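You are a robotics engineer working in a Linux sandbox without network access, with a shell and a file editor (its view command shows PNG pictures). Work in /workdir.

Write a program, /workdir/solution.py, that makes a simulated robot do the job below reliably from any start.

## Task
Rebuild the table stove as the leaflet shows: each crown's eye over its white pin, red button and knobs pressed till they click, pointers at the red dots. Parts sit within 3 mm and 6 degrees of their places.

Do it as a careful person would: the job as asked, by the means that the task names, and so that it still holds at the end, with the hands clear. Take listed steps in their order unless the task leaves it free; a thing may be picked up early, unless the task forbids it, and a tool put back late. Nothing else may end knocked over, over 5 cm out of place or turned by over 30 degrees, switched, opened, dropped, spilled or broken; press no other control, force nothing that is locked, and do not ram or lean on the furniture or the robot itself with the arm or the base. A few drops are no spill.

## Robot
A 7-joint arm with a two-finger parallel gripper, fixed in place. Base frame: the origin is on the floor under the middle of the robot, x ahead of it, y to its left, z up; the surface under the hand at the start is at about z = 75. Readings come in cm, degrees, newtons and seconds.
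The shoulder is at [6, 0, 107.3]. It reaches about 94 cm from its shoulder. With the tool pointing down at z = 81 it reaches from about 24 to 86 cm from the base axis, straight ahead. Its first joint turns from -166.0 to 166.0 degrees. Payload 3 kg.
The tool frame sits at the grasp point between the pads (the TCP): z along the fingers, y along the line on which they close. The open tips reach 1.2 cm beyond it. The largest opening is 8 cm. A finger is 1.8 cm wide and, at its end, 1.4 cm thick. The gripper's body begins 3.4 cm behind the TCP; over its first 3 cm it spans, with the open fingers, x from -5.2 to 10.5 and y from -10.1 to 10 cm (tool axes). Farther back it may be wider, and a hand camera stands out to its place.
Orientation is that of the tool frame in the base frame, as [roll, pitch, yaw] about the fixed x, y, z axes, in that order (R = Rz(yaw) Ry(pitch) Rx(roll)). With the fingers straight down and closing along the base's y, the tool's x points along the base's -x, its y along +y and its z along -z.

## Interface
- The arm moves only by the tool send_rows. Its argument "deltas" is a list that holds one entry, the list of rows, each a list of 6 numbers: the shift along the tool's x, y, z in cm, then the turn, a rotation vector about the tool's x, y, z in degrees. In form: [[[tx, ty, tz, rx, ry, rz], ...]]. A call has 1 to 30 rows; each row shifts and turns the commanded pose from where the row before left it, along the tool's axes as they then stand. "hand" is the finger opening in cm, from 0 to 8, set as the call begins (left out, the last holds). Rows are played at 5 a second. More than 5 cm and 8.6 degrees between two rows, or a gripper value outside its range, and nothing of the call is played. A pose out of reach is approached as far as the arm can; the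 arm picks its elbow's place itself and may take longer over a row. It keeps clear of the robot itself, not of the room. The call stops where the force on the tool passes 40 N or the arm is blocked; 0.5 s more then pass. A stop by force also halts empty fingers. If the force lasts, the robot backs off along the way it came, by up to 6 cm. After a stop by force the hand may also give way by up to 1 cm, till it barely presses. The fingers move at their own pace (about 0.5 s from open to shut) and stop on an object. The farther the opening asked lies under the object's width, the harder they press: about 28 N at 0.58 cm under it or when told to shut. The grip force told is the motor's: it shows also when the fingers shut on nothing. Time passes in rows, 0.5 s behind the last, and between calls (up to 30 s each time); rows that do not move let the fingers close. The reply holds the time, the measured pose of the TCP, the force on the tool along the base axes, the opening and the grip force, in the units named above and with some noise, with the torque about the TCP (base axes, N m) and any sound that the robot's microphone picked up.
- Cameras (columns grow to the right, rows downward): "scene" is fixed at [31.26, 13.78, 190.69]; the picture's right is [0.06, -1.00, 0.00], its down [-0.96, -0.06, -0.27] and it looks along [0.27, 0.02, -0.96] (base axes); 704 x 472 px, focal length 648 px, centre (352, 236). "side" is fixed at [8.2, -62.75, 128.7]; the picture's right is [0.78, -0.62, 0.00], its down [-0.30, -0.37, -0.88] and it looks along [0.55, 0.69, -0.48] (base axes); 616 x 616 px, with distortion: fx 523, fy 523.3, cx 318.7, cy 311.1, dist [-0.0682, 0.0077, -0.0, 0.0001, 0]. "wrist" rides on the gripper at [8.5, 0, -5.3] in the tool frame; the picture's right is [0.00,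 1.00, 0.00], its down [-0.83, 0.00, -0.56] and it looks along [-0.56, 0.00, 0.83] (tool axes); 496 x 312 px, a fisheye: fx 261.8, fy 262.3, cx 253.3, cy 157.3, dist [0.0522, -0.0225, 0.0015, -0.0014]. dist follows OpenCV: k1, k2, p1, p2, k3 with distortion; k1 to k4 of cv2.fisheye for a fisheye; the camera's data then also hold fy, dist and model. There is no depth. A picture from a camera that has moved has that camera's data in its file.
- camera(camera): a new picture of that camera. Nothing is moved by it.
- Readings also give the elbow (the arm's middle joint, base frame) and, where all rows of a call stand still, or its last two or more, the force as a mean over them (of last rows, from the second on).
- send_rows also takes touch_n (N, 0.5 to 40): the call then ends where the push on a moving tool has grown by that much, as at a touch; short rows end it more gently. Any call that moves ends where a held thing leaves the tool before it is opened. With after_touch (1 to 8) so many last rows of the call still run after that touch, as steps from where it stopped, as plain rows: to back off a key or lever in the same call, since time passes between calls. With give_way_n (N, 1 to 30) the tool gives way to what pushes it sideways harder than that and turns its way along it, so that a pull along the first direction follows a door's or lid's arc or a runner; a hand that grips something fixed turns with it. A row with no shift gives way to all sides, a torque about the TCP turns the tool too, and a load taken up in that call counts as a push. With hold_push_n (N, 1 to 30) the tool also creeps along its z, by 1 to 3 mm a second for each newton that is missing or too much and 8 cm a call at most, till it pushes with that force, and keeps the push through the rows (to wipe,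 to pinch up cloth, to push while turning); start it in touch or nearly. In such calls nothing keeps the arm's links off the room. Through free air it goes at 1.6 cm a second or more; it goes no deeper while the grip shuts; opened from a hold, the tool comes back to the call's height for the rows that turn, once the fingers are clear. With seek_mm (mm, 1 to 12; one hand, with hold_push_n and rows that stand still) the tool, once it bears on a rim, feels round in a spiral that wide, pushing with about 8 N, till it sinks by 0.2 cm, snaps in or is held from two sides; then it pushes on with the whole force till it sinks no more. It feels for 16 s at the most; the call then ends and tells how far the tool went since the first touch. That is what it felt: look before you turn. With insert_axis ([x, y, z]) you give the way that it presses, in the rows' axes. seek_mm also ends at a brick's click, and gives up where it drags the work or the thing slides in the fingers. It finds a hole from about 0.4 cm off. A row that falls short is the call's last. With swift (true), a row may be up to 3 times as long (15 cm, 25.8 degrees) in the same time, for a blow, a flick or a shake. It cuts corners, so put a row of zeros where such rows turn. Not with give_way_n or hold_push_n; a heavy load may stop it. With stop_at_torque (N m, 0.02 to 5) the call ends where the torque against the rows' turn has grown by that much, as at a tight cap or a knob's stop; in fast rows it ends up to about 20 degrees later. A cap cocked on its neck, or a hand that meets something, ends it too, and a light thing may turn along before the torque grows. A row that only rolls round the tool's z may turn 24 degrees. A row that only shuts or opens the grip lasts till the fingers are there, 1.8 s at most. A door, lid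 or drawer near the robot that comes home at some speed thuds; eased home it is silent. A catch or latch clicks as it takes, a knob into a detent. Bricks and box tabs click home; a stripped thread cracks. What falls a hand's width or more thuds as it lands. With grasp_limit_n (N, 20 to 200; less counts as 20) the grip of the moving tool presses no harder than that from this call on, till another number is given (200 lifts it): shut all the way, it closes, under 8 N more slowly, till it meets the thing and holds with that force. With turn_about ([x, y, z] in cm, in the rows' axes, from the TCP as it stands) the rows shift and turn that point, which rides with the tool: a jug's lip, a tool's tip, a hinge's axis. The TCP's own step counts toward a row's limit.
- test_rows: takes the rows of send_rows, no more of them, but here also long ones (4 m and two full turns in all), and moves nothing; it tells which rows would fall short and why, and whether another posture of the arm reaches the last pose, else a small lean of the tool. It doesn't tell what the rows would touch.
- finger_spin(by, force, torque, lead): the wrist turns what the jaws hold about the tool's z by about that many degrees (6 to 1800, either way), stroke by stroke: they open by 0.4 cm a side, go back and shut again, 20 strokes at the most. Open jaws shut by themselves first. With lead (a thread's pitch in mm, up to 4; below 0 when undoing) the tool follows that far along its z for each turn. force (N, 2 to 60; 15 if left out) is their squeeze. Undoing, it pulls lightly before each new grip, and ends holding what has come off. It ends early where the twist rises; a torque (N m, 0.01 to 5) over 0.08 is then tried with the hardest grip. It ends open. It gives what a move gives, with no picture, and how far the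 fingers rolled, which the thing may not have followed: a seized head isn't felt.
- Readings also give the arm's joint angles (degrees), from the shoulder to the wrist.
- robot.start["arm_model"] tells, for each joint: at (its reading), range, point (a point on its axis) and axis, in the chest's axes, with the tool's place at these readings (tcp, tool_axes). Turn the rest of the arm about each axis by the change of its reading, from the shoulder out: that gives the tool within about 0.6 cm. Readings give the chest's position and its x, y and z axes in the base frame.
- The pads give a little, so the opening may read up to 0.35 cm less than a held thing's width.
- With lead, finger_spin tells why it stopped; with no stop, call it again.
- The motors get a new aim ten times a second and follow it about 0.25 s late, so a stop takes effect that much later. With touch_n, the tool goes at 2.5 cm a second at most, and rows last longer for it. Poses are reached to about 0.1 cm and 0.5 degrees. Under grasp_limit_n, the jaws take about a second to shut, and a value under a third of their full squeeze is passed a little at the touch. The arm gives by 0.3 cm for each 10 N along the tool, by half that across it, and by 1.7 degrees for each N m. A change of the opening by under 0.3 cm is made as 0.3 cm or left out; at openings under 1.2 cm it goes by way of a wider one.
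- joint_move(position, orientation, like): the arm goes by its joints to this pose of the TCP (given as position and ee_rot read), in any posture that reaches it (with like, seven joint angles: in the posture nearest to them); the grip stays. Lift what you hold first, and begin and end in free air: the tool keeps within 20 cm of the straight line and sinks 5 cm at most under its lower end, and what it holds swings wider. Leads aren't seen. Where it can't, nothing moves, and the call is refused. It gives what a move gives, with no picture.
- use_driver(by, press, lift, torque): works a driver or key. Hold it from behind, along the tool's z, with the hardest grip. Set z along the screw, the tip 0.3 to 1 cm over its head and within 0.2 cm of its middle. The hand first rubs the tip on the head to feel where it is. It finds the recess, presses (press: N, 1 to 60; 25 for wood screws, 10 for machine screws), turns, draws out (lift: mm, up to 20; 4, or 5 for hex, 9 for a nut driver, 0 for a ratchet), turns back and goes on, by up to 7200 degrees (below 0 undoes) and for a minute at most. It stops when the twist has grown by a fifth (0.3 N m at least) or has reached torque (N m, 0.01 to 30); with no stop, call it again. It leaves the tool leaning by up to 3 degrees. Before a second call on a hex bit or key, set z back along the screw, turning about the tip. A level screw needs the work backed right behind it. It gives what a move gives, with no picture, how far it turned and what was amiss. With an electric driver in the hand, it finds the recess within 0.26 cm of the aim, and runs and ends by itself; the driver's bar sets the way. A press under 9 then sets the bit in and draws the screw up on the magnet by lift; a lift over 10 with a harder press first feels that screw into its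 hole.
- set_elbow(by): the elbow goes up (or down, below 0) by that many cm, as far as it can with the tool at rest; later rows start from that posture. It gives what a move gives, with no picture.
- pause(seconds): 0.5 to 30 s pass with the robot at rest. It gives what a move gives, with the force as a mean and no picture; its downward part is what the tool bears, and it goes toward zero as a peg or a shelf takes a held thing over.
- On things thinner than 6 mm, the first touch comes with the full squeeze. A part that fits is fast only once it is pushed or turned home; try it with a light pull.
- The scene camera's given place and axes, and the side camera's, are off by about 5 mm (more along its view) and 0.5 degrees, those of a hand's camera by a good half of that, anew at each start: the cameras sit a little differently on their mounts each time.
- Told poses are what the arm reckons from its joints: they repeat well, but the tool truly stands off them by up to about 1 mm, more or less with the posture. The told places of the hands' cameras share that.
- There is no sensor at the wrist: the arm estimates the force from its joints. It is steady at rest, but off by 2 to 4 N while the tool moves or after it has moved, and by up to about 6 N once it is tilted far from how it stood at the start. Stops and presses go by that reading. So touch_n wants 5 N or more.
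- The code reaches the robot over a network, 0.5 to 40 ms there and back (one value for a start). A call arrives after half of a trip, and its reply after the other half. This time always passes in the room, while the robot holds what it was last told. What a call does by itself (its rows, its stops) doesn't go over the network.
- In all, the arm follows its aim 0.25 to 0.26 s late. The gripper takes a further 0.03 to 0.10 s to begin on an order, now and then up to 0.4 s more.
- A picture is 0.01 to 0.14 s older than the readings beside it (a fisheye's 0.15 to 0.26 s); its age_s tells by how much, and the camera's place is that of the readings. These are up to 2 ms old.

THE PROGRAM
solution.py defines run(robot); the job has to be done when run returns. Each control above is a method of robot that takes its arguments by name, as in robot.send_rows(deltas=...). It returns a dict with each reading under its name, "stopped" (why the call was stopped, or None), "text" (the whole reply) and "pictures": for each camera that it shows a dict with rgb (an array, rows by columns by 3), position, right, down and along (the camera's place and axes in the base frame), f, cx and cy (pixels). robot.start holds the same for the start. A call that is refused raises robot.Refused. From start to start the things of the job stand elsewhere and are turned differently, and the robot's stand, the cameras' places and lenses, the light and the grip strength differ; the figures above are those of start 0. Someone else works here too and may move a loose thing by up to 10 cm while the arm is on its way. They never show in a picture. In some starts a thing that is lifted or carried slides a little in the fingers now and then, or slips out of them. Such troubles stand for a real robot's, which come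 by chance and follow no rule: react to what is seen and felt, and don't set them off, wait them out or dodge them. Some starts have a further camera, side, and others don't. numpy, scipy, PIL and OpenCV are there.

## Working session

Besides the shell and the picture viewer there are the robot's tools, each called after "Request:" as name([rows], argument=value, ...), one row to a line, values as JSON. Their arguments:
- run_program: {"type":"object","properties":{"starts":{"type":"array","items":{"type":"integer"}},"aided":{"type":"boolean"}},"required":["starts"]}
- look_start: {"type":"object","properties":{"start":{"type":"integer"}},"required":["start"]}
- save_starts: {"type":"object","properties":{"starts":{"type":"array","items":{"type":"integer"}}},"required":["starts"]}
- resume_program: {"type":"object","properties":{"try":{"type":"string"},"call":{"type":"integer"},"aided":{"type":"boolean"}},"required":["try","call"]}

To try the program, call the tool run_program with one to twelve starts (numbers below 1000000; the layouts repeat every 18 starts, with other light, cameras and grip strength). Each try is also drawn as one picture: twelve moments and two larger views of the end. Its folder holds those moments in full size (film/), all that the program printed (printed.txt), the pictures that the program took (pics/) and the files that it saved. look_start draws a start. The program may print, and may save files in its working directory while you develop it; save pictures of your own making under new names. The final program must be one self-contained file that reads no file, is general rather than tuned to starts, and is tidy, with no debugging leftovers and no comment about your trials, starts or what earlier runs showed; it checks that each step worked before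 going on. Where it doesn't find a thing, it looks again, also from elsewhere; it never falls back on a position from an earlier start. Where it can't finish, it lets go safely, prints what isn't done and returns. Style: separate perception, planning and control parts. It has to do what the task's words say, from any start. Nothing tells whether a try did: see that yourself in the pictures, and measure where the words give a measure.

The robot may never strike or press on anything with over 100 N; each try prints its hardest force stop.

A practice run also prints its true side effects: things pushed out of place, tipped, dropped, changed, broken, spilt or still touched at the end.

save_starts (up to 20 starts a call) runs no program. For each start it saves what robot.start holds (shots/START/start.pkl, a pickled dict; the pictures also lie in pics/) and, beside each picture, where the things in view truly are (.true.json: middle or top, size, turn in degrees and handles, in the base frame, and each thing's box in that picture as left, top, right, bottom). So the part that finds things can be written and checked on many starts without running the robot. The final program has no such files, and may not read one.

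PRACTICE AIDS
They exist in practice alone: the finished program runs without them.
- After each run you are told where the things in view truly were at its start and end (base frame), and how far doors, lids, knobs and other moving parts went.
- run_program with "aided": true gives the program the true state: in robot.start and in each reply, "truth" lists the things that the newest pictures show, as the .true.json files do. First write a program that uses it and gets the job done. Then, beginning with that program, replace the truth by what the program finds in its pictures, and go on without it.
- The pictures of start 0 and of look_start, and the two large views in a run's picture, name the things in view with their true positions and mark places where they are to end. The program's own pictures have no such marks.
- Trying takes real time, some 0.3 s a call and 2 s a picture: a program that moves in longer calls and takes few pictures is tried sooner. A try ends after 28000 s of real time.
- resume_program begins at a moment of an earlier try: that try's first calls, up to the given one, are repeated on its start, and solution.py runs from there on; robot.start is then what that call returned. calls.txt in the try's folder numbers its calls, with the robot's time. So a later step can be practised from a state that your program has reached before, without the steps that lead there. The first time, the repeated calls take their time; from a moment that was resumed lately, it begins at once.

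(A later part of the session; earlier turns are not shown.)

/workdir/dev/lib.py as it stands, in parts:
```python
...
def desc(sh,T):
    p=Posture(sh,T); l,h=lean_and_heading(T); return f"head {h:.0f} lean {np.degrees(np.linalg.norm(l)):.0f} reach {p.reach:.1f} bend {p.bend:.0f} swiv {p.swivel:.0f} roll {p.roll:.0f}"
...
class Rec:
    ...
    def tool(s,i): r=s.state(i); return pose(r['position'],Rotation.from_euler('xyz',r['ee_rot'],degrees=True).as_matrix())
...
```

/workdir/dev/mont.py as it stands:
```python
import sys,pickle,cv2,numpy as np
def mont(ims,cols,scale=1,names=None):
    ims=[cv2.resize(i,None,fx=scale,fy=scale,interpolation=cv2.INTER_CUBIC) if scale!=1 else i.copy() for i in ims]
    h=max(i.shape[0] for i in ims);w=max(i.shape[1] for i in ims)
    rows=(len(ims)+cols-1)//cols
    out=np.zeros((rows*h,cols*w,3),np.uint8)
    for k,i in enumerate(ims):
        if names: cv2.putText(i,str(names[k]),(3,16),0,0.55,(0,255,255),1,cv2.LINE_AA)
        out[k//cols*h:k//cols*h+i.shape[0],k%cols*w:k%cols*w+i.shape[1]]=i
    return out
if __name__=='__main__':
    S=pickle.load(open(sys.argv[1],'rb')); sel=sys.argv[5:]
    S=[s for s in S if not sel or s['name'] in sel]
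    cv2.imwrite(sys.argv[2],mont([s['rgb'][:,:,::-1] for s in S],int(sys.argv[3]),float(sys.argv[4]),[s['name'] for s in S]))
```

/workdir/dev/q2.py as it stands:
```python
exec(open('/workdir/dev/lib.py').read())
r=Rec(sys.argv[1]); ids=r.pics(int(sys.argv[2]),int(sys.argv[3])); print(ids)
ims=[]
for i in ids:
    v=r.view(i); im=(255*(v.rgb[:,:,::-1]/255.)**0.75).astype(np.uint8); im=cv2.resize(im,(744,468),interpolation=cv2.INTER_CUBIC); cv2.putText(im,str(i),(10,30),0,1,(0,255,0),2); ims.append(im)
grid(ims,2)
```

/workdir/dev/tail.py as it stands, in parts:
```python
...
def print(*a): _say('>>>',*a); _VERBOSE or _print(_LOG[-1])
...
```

View /workdir/v/a.png

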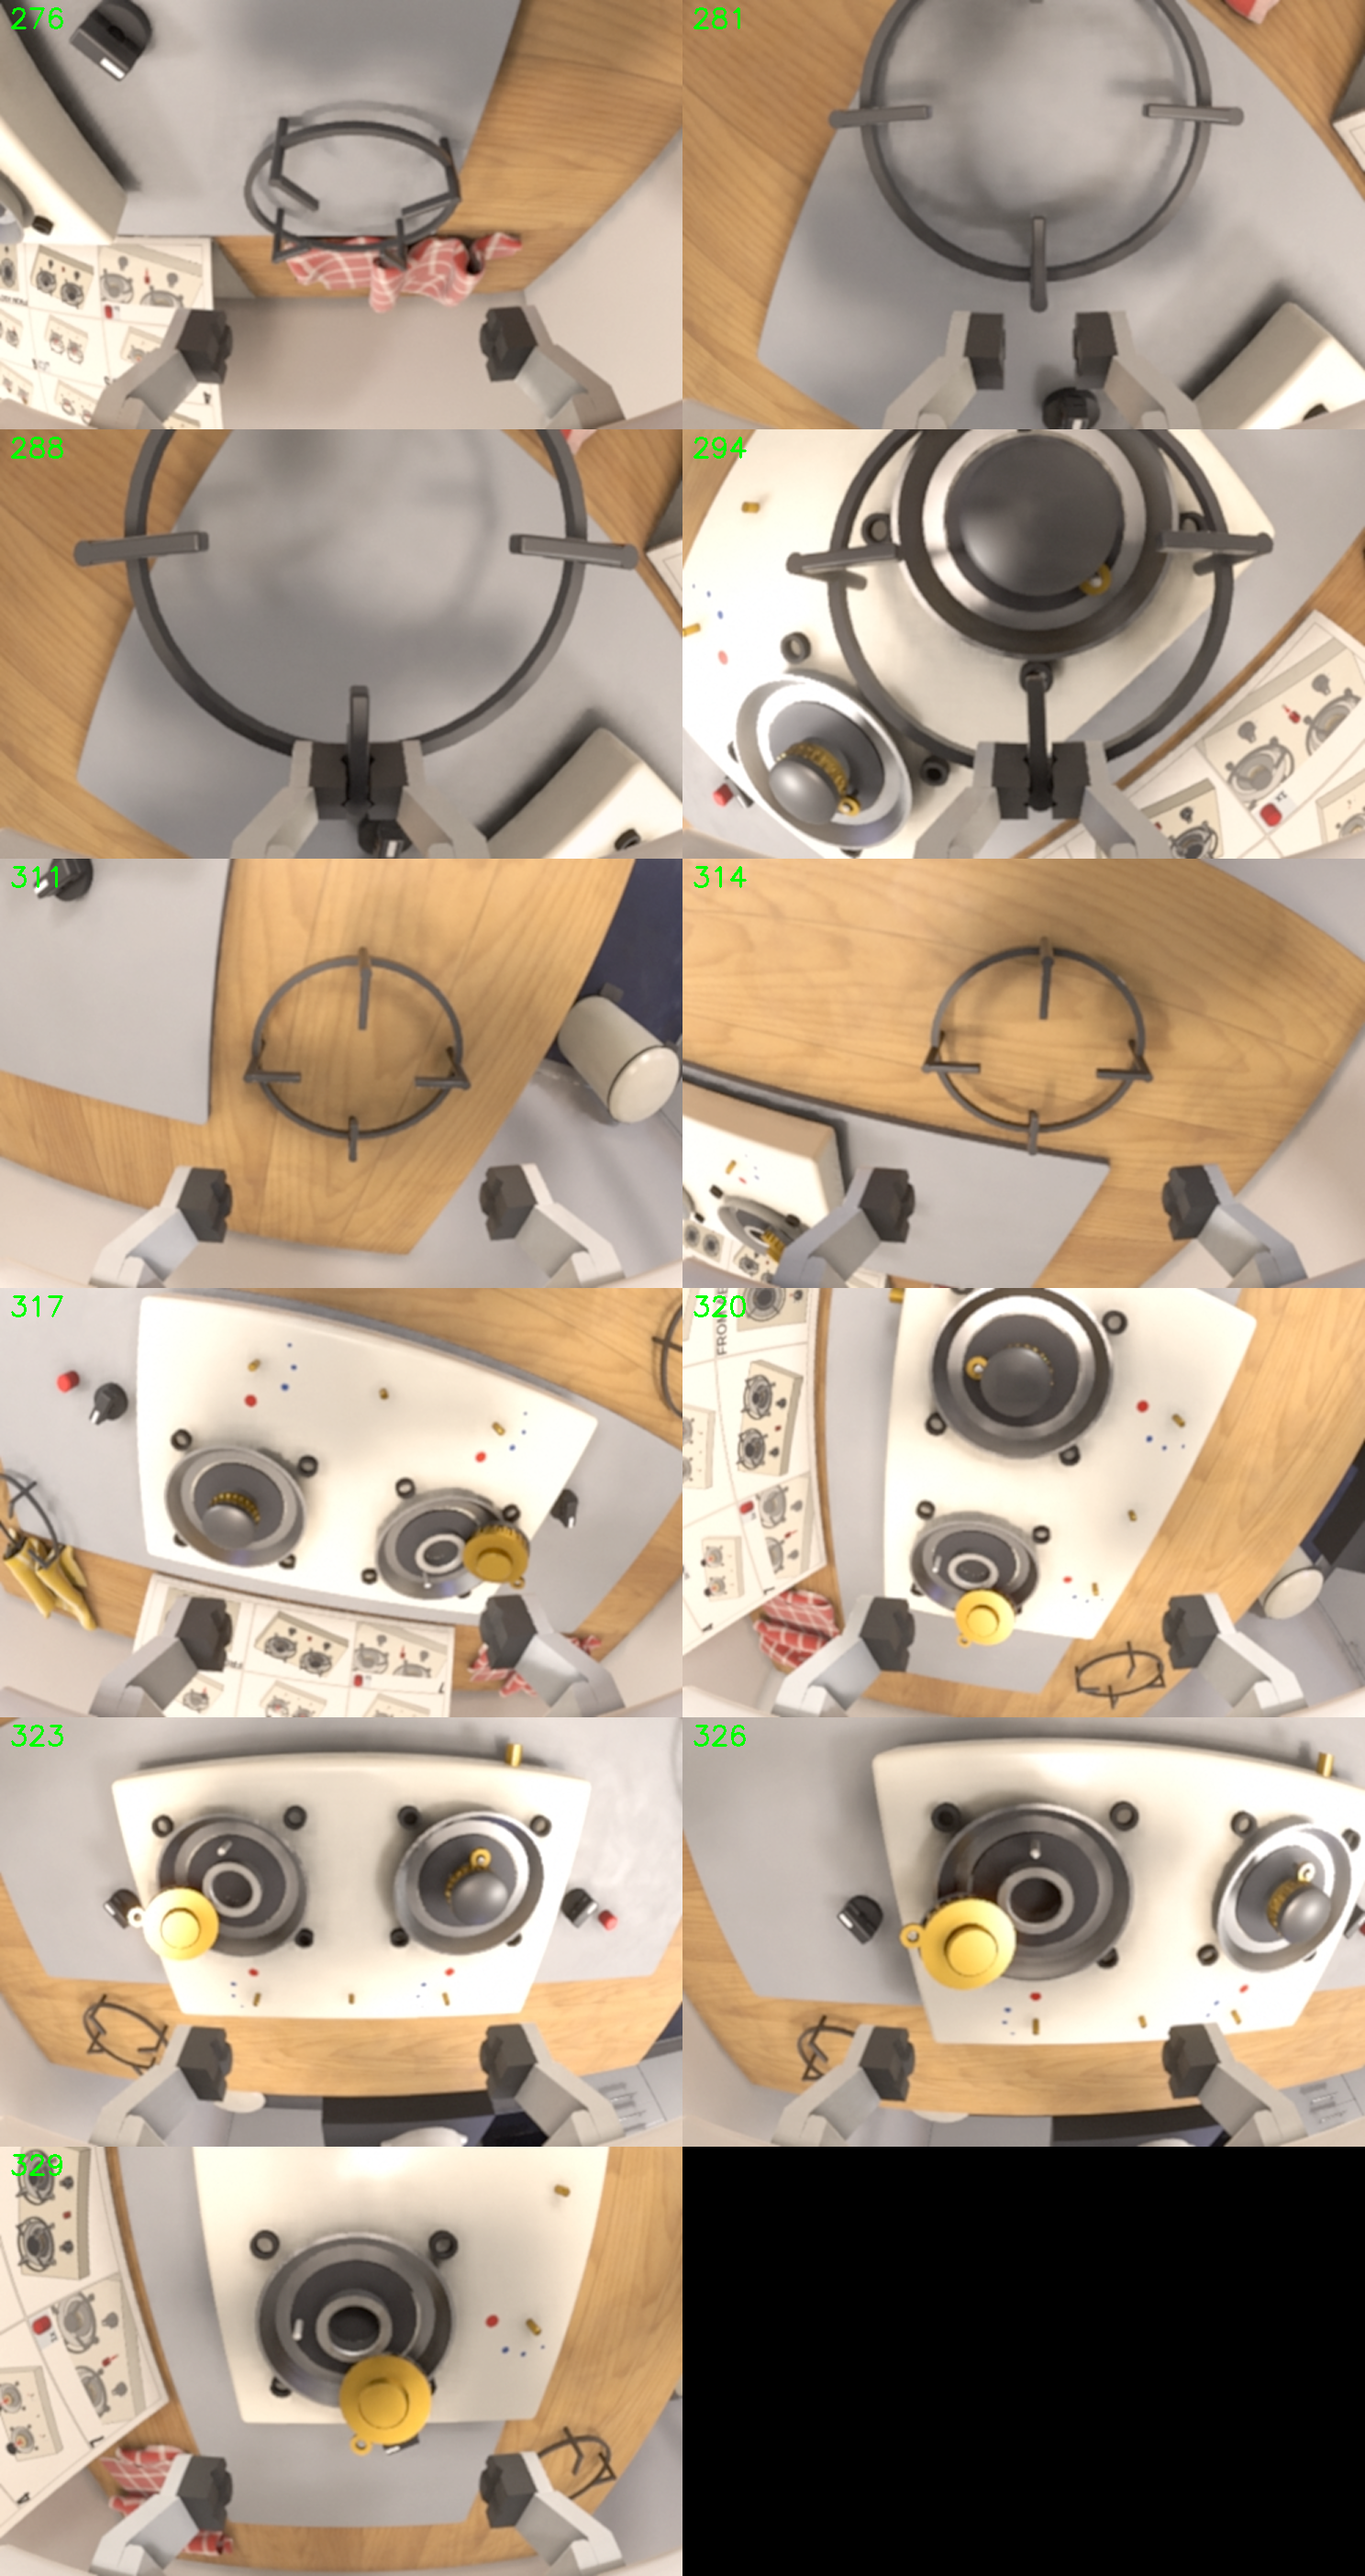

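```bash
cd /workdir && export OMP_NUM_THREADS=1 OPENBLAS_NUM_THREADS=1 && cat > dev/calls.py <<'E'
exec(open('/workdir/dev/lib.py').read())
r=Rec(sys.argv[1]); sh=np.array([6,0,107.3])
for i in range(int(sys.argv[2]),int(sys.argv[3])+1):
    n,k,o=r.log[i]
    if n!='camera':
        print(i,n[:5],len(k.get('deltas',[[]])[0]),{a:b for a,b in k.items() if a in('hand','touch_n','hold_push_n')} or '',o['position'],desc(sh,r.tool(i)),o['force'],o['grip_width'],(o['stopped'] or '')[:30],o.get('heard') or '',o['joint angles'] if len(sys.argv)>4 else '')
        if 'short' in o['text']: print('      ',[l for l in o['text'].split('\n') if 'short' in l])
    else: print(i,'camera',k)
E
python dev/calls.py 061_start38 286 310 j
```

```text
286 send_ 9 {'touch_n': 12.0} [73.0, 47.38, 84.95] head -145 lean 18 reach 67.6 bend 38 swiv 0 roll -180 [1.1, -1.6, -4.7] 0.67   [20.7, 60.5, 22.2, 65.9, -26.9, 40.3, -167.7]
287 send_ 3  [72.98, 47.37, 84.94] head -145 lean 18 reach 67.6 bend 37 swiv 0 roll -180 [1.3, -1.6, -4.0] 0.67   [20.9, 60.4, 21.9, 66.1, -27.2, 40.2, -167.4]
288 camera {'camera': 'wrist'}
289 send_ 1  [72.94, 47.36, 86.86] head -145 lean 18 reach 67.4 bend 39 swiv 0 roll -180 [0.9, -2.0, -4.0] 0.67   [20.5, 58.4, 22.5, 66.8, -26.9, 41.4, -167.6]
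290 send_ 30  [74.49, 24.75, 94.46] head -1 lean 15 reach 66.2 bend 69 swiv 6 roll 11 [0.9, -0.8, -1.1] 0.67   [19.6, 42.9, -4.5, 73.1, 18.5, 69.9, 10.0]
291 send_ 6  [74.78, 20.17, 93.37] head -44 lean 18 reach 66.9 bend 76 swiv 6 roll 51 [-0.1, 0.1, -3.7] 0.67   [19.6, 45.9, -10.8, 69.4, 23.3, 77.3, 48.0]
292 send_ 4  [75.25, 19.55, 89.69] head -45 lean 18 reach 66.6 bend 71 swiv 7 roll 50 [8.9, -8.5, 6.0] 0.67   [20.5, 48.5, -12.7, 70.8, 25.9, 73.3, 46.0]
293 send_ 3  [75.25, 19.55, 89.69] head -45 lean 18 reach 66.6 bend 71 swiv 7 roll 50 [8.7, -8.5, 5.8] 0.67   [20.5, 48.5, -12.7, 70.8, 25.9, 73.2, 46.0]
294 camera {'camera': 'wrist'}
295 send_ 3  [74.83, 20.23, 96.15] head -45 lean 18 reach 67.2 bend 78 swiv 6 roll 52 [0.2, 0.1, -4.7] 0.67   [20.6, 44.5, -12.7, 68.2, 24.5, 80.0, 48.4]
296 send_ 29  [65.38, 29.59, 93.49] head 133 lean 33 reach 56.5 bend 51 swiv 24 roll -72 [3.6, -3.1, -0.7] 0.65   [35.8, 27.5, -3.4, 103.9, -41.5, 50.6, -72.5]
297 send_ 4  [64.84, 30.35, 89.66] head 133 lean 33 reach 56.4 bend 49 swiv 27 roll -68 [-6.0, 5.9, 8.5] 0.67   [36.4, 31.1, -3.6, 104.1, -43.1, 47.7, -69.0]
298 send_ 3  [65.24, 29.53, 91.62] head 133 lean 33 reach 56.3 bend 50 swiv 26 roll -70 [2.0, -2.6, -2.2] 0.67   [35.6, 29.0, -3.4, 104.4, -42.3, 48.9, -70.9]
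299 send_ 1  [65.3, 29.63, 93.38] head 133 lean 33 reach 56.4 bend 51 swiv 24 roll -71 [3.0, -1.8, -1.4] 0.65   [35.4, 27.4, -3.0, 104.2, -41.7, 50.4, -72.2]
300 send_ 18  [42.26, 55.1, 86.67] head 103 lean 33 reach 66.3 bend 85 swiv 12 roll -34 [1.1, -1.9, -0.5] 0.67   [58.7, 49.8, 5.9, 72.3, -24.6, 85.5, -31.6]
301 send_ 4  [42.33, 55.25, 82.35] head 103 lean 33 reach 66.7 bend 82 swiv 13 roll -32 [1.6, -0.5, 1.6] 0.67   [59.0, 54.3, 5.5, 70.8, -25.3, 82.8, -30.4]
302 send_ 3  [42.33, 55.23, 82.35] head 103 lean 33 reach 66.6 bend 82 swiv 13 roll -32 [1.6, -0.5, 1.1] 0.67   [58.9, 54.3, 5.5, 70.9, -25.3, 82.7, -30.4]
303 send_ 16 {'touch_n': 6.0} [42.3, 55.23, 79.09] head 103 lean 33 reach 66.9 bend 80 swiv 14 roll -32 [1.5, -1.5, 2.7] 0.67   [59.0, 57.7, 5.4, 69.8, -25.6, 80.6, -29.6]
304 send_ 4 {'hand': 1.58} [42.31, 55.22, 78.99] head 103 lean 33 reach 66.9 bend 79 swiv 14 roll -32 [2.1, -1.5, 0.8] 1.58   [59.0, 57.8, 5.4, 69.8, -25.6, 80.5, -29.6]
305 send_ 5  [42.35, 55.16, 84.46] head 103 lean 33 reach 66.5 bend 83 swiv 12 roll -33 [2.3, -2.6, -1.3] 1.58   [58.7, 52.1, 5.9, 71.6, -25.2, 84.2, -30.9]
306 send_ 4 {'hand': 2.58} [42.35, 55.16, 84.47] head 103 lean 33 reach 66.5 bend 83 swiv 12 roll -33 [2.3, -2.5, -1.3] 2.59   [58.7, 52.1, 5.9, 71.6, -25.2, 84.2, -30.9]
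307 send_ 4  [42.38, 55.16, 88.54] head 103 lean 33 reach 66.5 bend 86 swiv 11 roll -34 [2.4, -1.4, -0.4] 2.59   [60.1, 48.5, 4.0, 71.7, -23.4, 87.0, -32.8]
308 send_ 4 {'hand': 8.0} [42.34, 55.16, 88.47] head 103 lean 33 reach 66.5 bend 86 swiv 11 roll -34 [2.7, -1.4, -0.4] 7.99   [60.1, 48.6, 4.0, 71.6, -23.4, 87.0, -32.7]
309 send_ 5  [45.11, 44.69, 92.22] head 105 lean 0 reach 50.8 bend 44 swiv 0 roll -56 [1.0, -0.8, -1.6] 7.99   [37.7, 18.8, 11.5, 117.3, -5.1, 44.1, -52.6]
310 send_ 3  [45.15, 44.69, 92.25] head 105 lean 0 reach 50.9 bend 44 swiv 0 roll -56 [0.8, -0.7, -1.2] 7.99   [37.7, 18.9, 11.4, 117.2, -5.2, 44.4, -52.5]
```

```bash
cd /workdir && export OMP_NUM_THREADS=1 OPENBLAS_NUM_THREADS=1 && grep -v "  refit\|turn in\|is_home\|find_snag\|swing_to\|  identify\|find_near\|track_board" runs/061_start25/log.txt | cut -c1-250 | awk -F'[# ]' '$2>600 && $2<760'; python dev/calls.py 061_start25 624 648; python dev/q2.py 061_start25 622 662
```

```text
#603 t1025    ! stopped in row 12: the force on the tool changed by as much  None [62.34, 13.61, 85.75] [-0.4, -0.9, 2.0] 0.68 
#603 t1025 insert left pan support True left [0.07 -0.04 -0.06 | -0.2 0.3 0.1] head -47 lean 3 reach 48.1 bend 31 roll 60 j7 68.4
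#608 t1031   fit in track_stove score 0.68 change [0.02 -0.00 -0.02 | 0.0 0.0 0.0]
#608 t1031 sits_well left pan support True 1v [-0.05 -0.02 0.06 | -0.0 0.3 0.0] sight 0.62
#608 t1031 advance ==== left pan support True
#614 t1040 examine right pan support at [ 75.4 -28.4  77.2] -> True (75.30 -28.29 75.68 yaw 8.8 lean 7.0)
#614 t1040 plan_grasp right pan support cost 0.0 [4.63 4.63 3.95 | 0.0 0.0 45.0] head 144 lean 7 reach 61.7 bend 49 roll -171
#626 t1058 find_in_hand score 0.78 change [-0.07 -0.02 -0.22 | 0.2 8.4 -3.8] width 0.68
#631 t1069 find_in_hand score 0.77 change [-0.11 -0.01 -0.11 | -1.9 13.3 7.6] width 0.68
#631 t1069   fit in track_stove score 0.49 change [-0.00 -0.02 0.00 | 0.0 0.0 -0.0]
#636 t1076 find_in_hand score 0.79 change [-0.02 -0.01 -0.02 | 0.2 0.5 -0.2] width 0.68
#636 t1076   fit in track_stove score 0.40 change [-0.03 0.01 0.00 | 0.0 0.0 -0.0]
#636 t1076 >>> The right pan support: the stove is not where it was seen.
#637 t1080 plan_set_down (69.08 -24.59 76.20 yaw 0.0 lean 0.0) head 41 lean 22 reach 66.9 bend 69 roll -44
#653 t1104 examine right pan support at [ 69.2 -24.6  78.2] -> True (69.23 -24.57 76.24 yaw -0.1 lean 0.3)
#657 t1112 draw_in 6 [7.2, -31.9, -0.5, 142.5, -0.6, 69.3, -122.3]
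#663 t1120   fit in track_stove score 0.67 change [-0.00 0.00 -0.06 | 0.1 -0.2 0.0]
#663 t1120 sits_well left pan support True 3v [-0.07 0.00 0.07 | -0.0 -0.1 -0.1] sight 0.97
#663 t1120 sits_well small lid True 3v [-0.18 0.11 0.10 | -0.5 -0.4 -0.0] sight 0.90
#663 t1120 sits_well large lid True 3v [0.06 0.10 -0.05 | 2.9 2.0 0.0] sight 0.88
#663 t1120 sits_well small crown True 3v [-0.07 -0.02 0.09 | 0.4 0.2 -0.3] sight 0.59
#663 t1120 sits_well large crown True 3v [0.06 -0.07 0.24 | -0.5 -2.5 2.9] sight 0.56
#663 t1120 sits_well right drip ring False 3v [0.12 0.07 -0.07 | -0.1 0.1 -0.0] sight 0.82
#672 t1134   fit in track_stove score 0.67 change [0.00 -0.01 -0.01 | -0.0 0.0 0.0]
#672 t1134 sits_well right drip ring False 3v [0.12 0.07 -0.07 | -0.1 0.1 -0.0] sight 0.83
#672 t1134 sits_well left drip ring True 3v [0.01 -0.09 -0.08 | 0.2 0.3 0.0] sight 0.73
#672 t1134 inspect ==== ['right drip ring', 'right pan support', 'left knob', 'right knob', 'red button']
#672 t1134 advance ==== right pan support False
#678 t1141 examine right drip ring at [57.5  0.8 82.1] -> True (59.68 1.09 81.98 yaw 12.0 lean 4.5)
#684 t1148 examine small lid at [57.4  1.1 84. ] -> True (57.44 1.02 83.17 yaw -20.2 lean 6.8)
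#684 t1148 plan_grasp small lid cost 0.1 [0.17 0.00 1.97 | 0.0 8.0 0.0] head 10 lean 4 reach 43.3 bend 32 roll -2
#693 t1165 plan_set_down (36.23 -28.18 75.00 yaw -45.0 lean 0.0) head -45 lean 8 reach 36.7 bend 22 roll 1
#697 t1175    ! stopped in row 16: the force on the tool changed by as much  None [36.42, -28.36, 76.93] [-0.1, 0.1, -0.7] 4.08 
#699 t1178 advance ==== right drip ring False
#707 t1189 examine right drip ring at [59.6  1.1 82.8] -> True (59.70 1.05 82.02 yaw 15.7 lean 4.1)
#713 t1196 examine small crown at [57.3  0.9 82.9] -> True (57.41 0.99 81.77 yaw -92.9 lean 3.9)
#713 t1196 plan_grasp small crown cost 0.0 [0.00 0.08 2.35 | -3.1 -3.1 -90.0] head 177 lean 0 reach 42.7 bend 28 roll -176
#723 t1210 plan_set_down (45.08 40.45 75.00 yaw -75.0 lean 0.0) head -165 lean 4 reach 49.6 bend 30 roll -153
#727 t1221    ! stopped in row 16: the force on the tool changed by as much  None [45.05, 40.41, 77.35] [-0.6, 0.5, 1.1] 4.12 
#729 t1224 advance ==== right drip ring False
#737 t1234 examine right drip ring at [59.6  1.  82.8] -> True (59.66 1.07 81.97 yaw 13.5 lean 4.6)
#737 t1234 plan_grasp right drip ring cost 0.0 [0.00 -5.86 1.96 | 15.0 0.0 0.0] head 64 lean 12 reach 53.5 bend 49 roll -74
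#749 t1250 find_in_hand score 0.68 change [-0.36 0.03 -0.14 | 0.0 1.5 -0.2] width 0.23
#754 t1256 find_in_hand score 0.67 change [-0.00 0.01 -0.03 | -0.1 -0.0 0.2] width 0.21
#754 t1256   fit in track_stove score 0.78 change [-0.02 -0.02 0.00 | -0.0 -0.0 0.0]
#758 t1260 find_in_hand score 0.70 change [-0.01 -0.02 0.04 | -0.1 0.0 -0.1] width 0.21
#758 t1260   fit in track_stove score 0.67 change [-0.01 -0.01 0.03 | -0.0 -0.0 0.0]
624 send_ 9 {'touch_n': 12.0} [70.13, -24.81, 84.75] head 144 lean 7 reach 61.3 bend 52 swiv 5 roll -171 [-1.1, -0.9, -2.7] 0.68   
625 send_ 3  [70.14, -24.8, 84.76] head 144 lean 7 reach 61.3 bend 52 swiv 5 roll -171 [-1.1, -0.7, -2.8] 0.68   
626 camera {'camera': 'wrist'}
627 send_ 2  [70.08, -24.74, 89.41] head 144 lean 7 reach 61.2 bend 56 swiv 4 roll -170 [-2.1, -0.3, -2.4] 0.68   
628 send_ 24  [61.53, -4.11, 93.37] head -43 lean 6 reach 48.4 bend 47 swiv 5 roll 33 [-0.7, 0.4, -1.0] 0.68   
629 send_ 4  [61.39, -3.95, 89.08] head -44 lean 6 reach 47.9 bend 42 swiv 5 roll 32 [0.1, -1.0, -0.2] 0.68   
630 send_ 3  [61.39, -3.93, 89.05] head -44 lean 6 reach 47.9 bend 42 swiv 5 roll 32 [-0.2, -1.4, 0.5] 0.68   
631 camera {'camera': 'wrist'}
632 send_ 3  [61.35, -3.9, 96.15] head -44 lean 6 reach 48.7 bend 51 swiv 4 roll 34 [-1.0, -0.9, -2.1] 0.68   
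633 send_ 3  [61.51, -4.12, 94.45] head -51 lean 19 reach 52.1 bend 62 swiv 10 roll 33 [-1.5, 0.4, -1.9] 0.68   
634 send_ 5  [61.49, -4.07, 89.07] head -51 lean 19 reach 51.6 bend 57 swiv 12 roll 31 [-0.4, 0.3, -1.3] 0.68   
635 send_ 3  [61.49, -4.11, 89.08] head -51 lean 19 reach 51.6 bend 57 swiv 12 roll 31 [-0.6, 0.1, -1.4] 0.68   
636 camera {'camera': 'wrist'}
637 send_ 3  [61.47, -4.12, 91.62] head -51 lean 19 reach 51.8 bend 59 swiv 11 roll 32 [-1.3, 0.1, -2.4] 0.68   
638 send_ 1  [61.46, -4.1, 93.76] head -51 lean 19 reach 52.1 bend 62 swiv 10 roll 33 [-2.3, 0.2, -2.4] 0.68   
639 send_ 16  [73.83, -19.91, 86.87] head 41 lean 22 reach 66.7 bend 73 swiv 9 roll -45 [-0.6, -0.4, -1.7] 0.66   
640 send_ 3  [73.91, -19.81, 83.57] head 42 lean 23 reach 66.8 bend 71 swiv 10 roll -45 [0.8, -0.8, -0.7] 0.66   
641 send_ 3  [73.92, -19.83, 83.51] head 42 lean 23 reach 66.8 bend 71 swiv 10 roll -45 [0.6, -0.7, -0.7] 0.66   
642 send_ 16 {'touch_n': 6.0} [73.98, -19.76, 80.54] head 42 lean 23 reach 67.1 bend 69 swiv 11 roll -44 [0.1, -0.9, 2.6] 0.68   
643 send_ 4 {'hand': 1.58} [73.98, -19.76, 80.35] head 42 lean 22 reach 67.0 bend 69 swiv 11 roll -44 [0.1, -1.4, -0.2] 1.56   
644 send_ 5  [73.92, -19.76, 85.83] head 42 lean 22 reach 66.7 bend 73 swiv 9 roll -46 [0.1, -1.3, -0.8] 1.56   
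645 send_ 4 {'hand': 2.56} [74.0, -19.77, 85.89] head 42 lean 22 reach 66.8 bend 73 swiv 9 roll -45 [-0.2, -1.1, -0.8] 2.56   
646 send_ 4  [73.92, -19.76, 89.9] head 42 lean 22 reach 66.8 bend 76 swiv 8 roll -46 [-0.1, -1.5, -1.7] 2.56   
647 send_ 4 {'hand': 8.0} [73.92, -19.75, 89.89] head 42 lean 22 reach 66.8 bend 76 swiv 8 roll -46 [-0.3, -1.5, -1.9] 8.0   
648 send_ 4  [66.21, -27.6, 93.35] head 45 lean 0 reach 57.8 bend 52 swiv 0 roll -69 [-0.3, -0.2, 0.4] 8.0   
[626, 631, 636, 650, 653, 656, 660]
```

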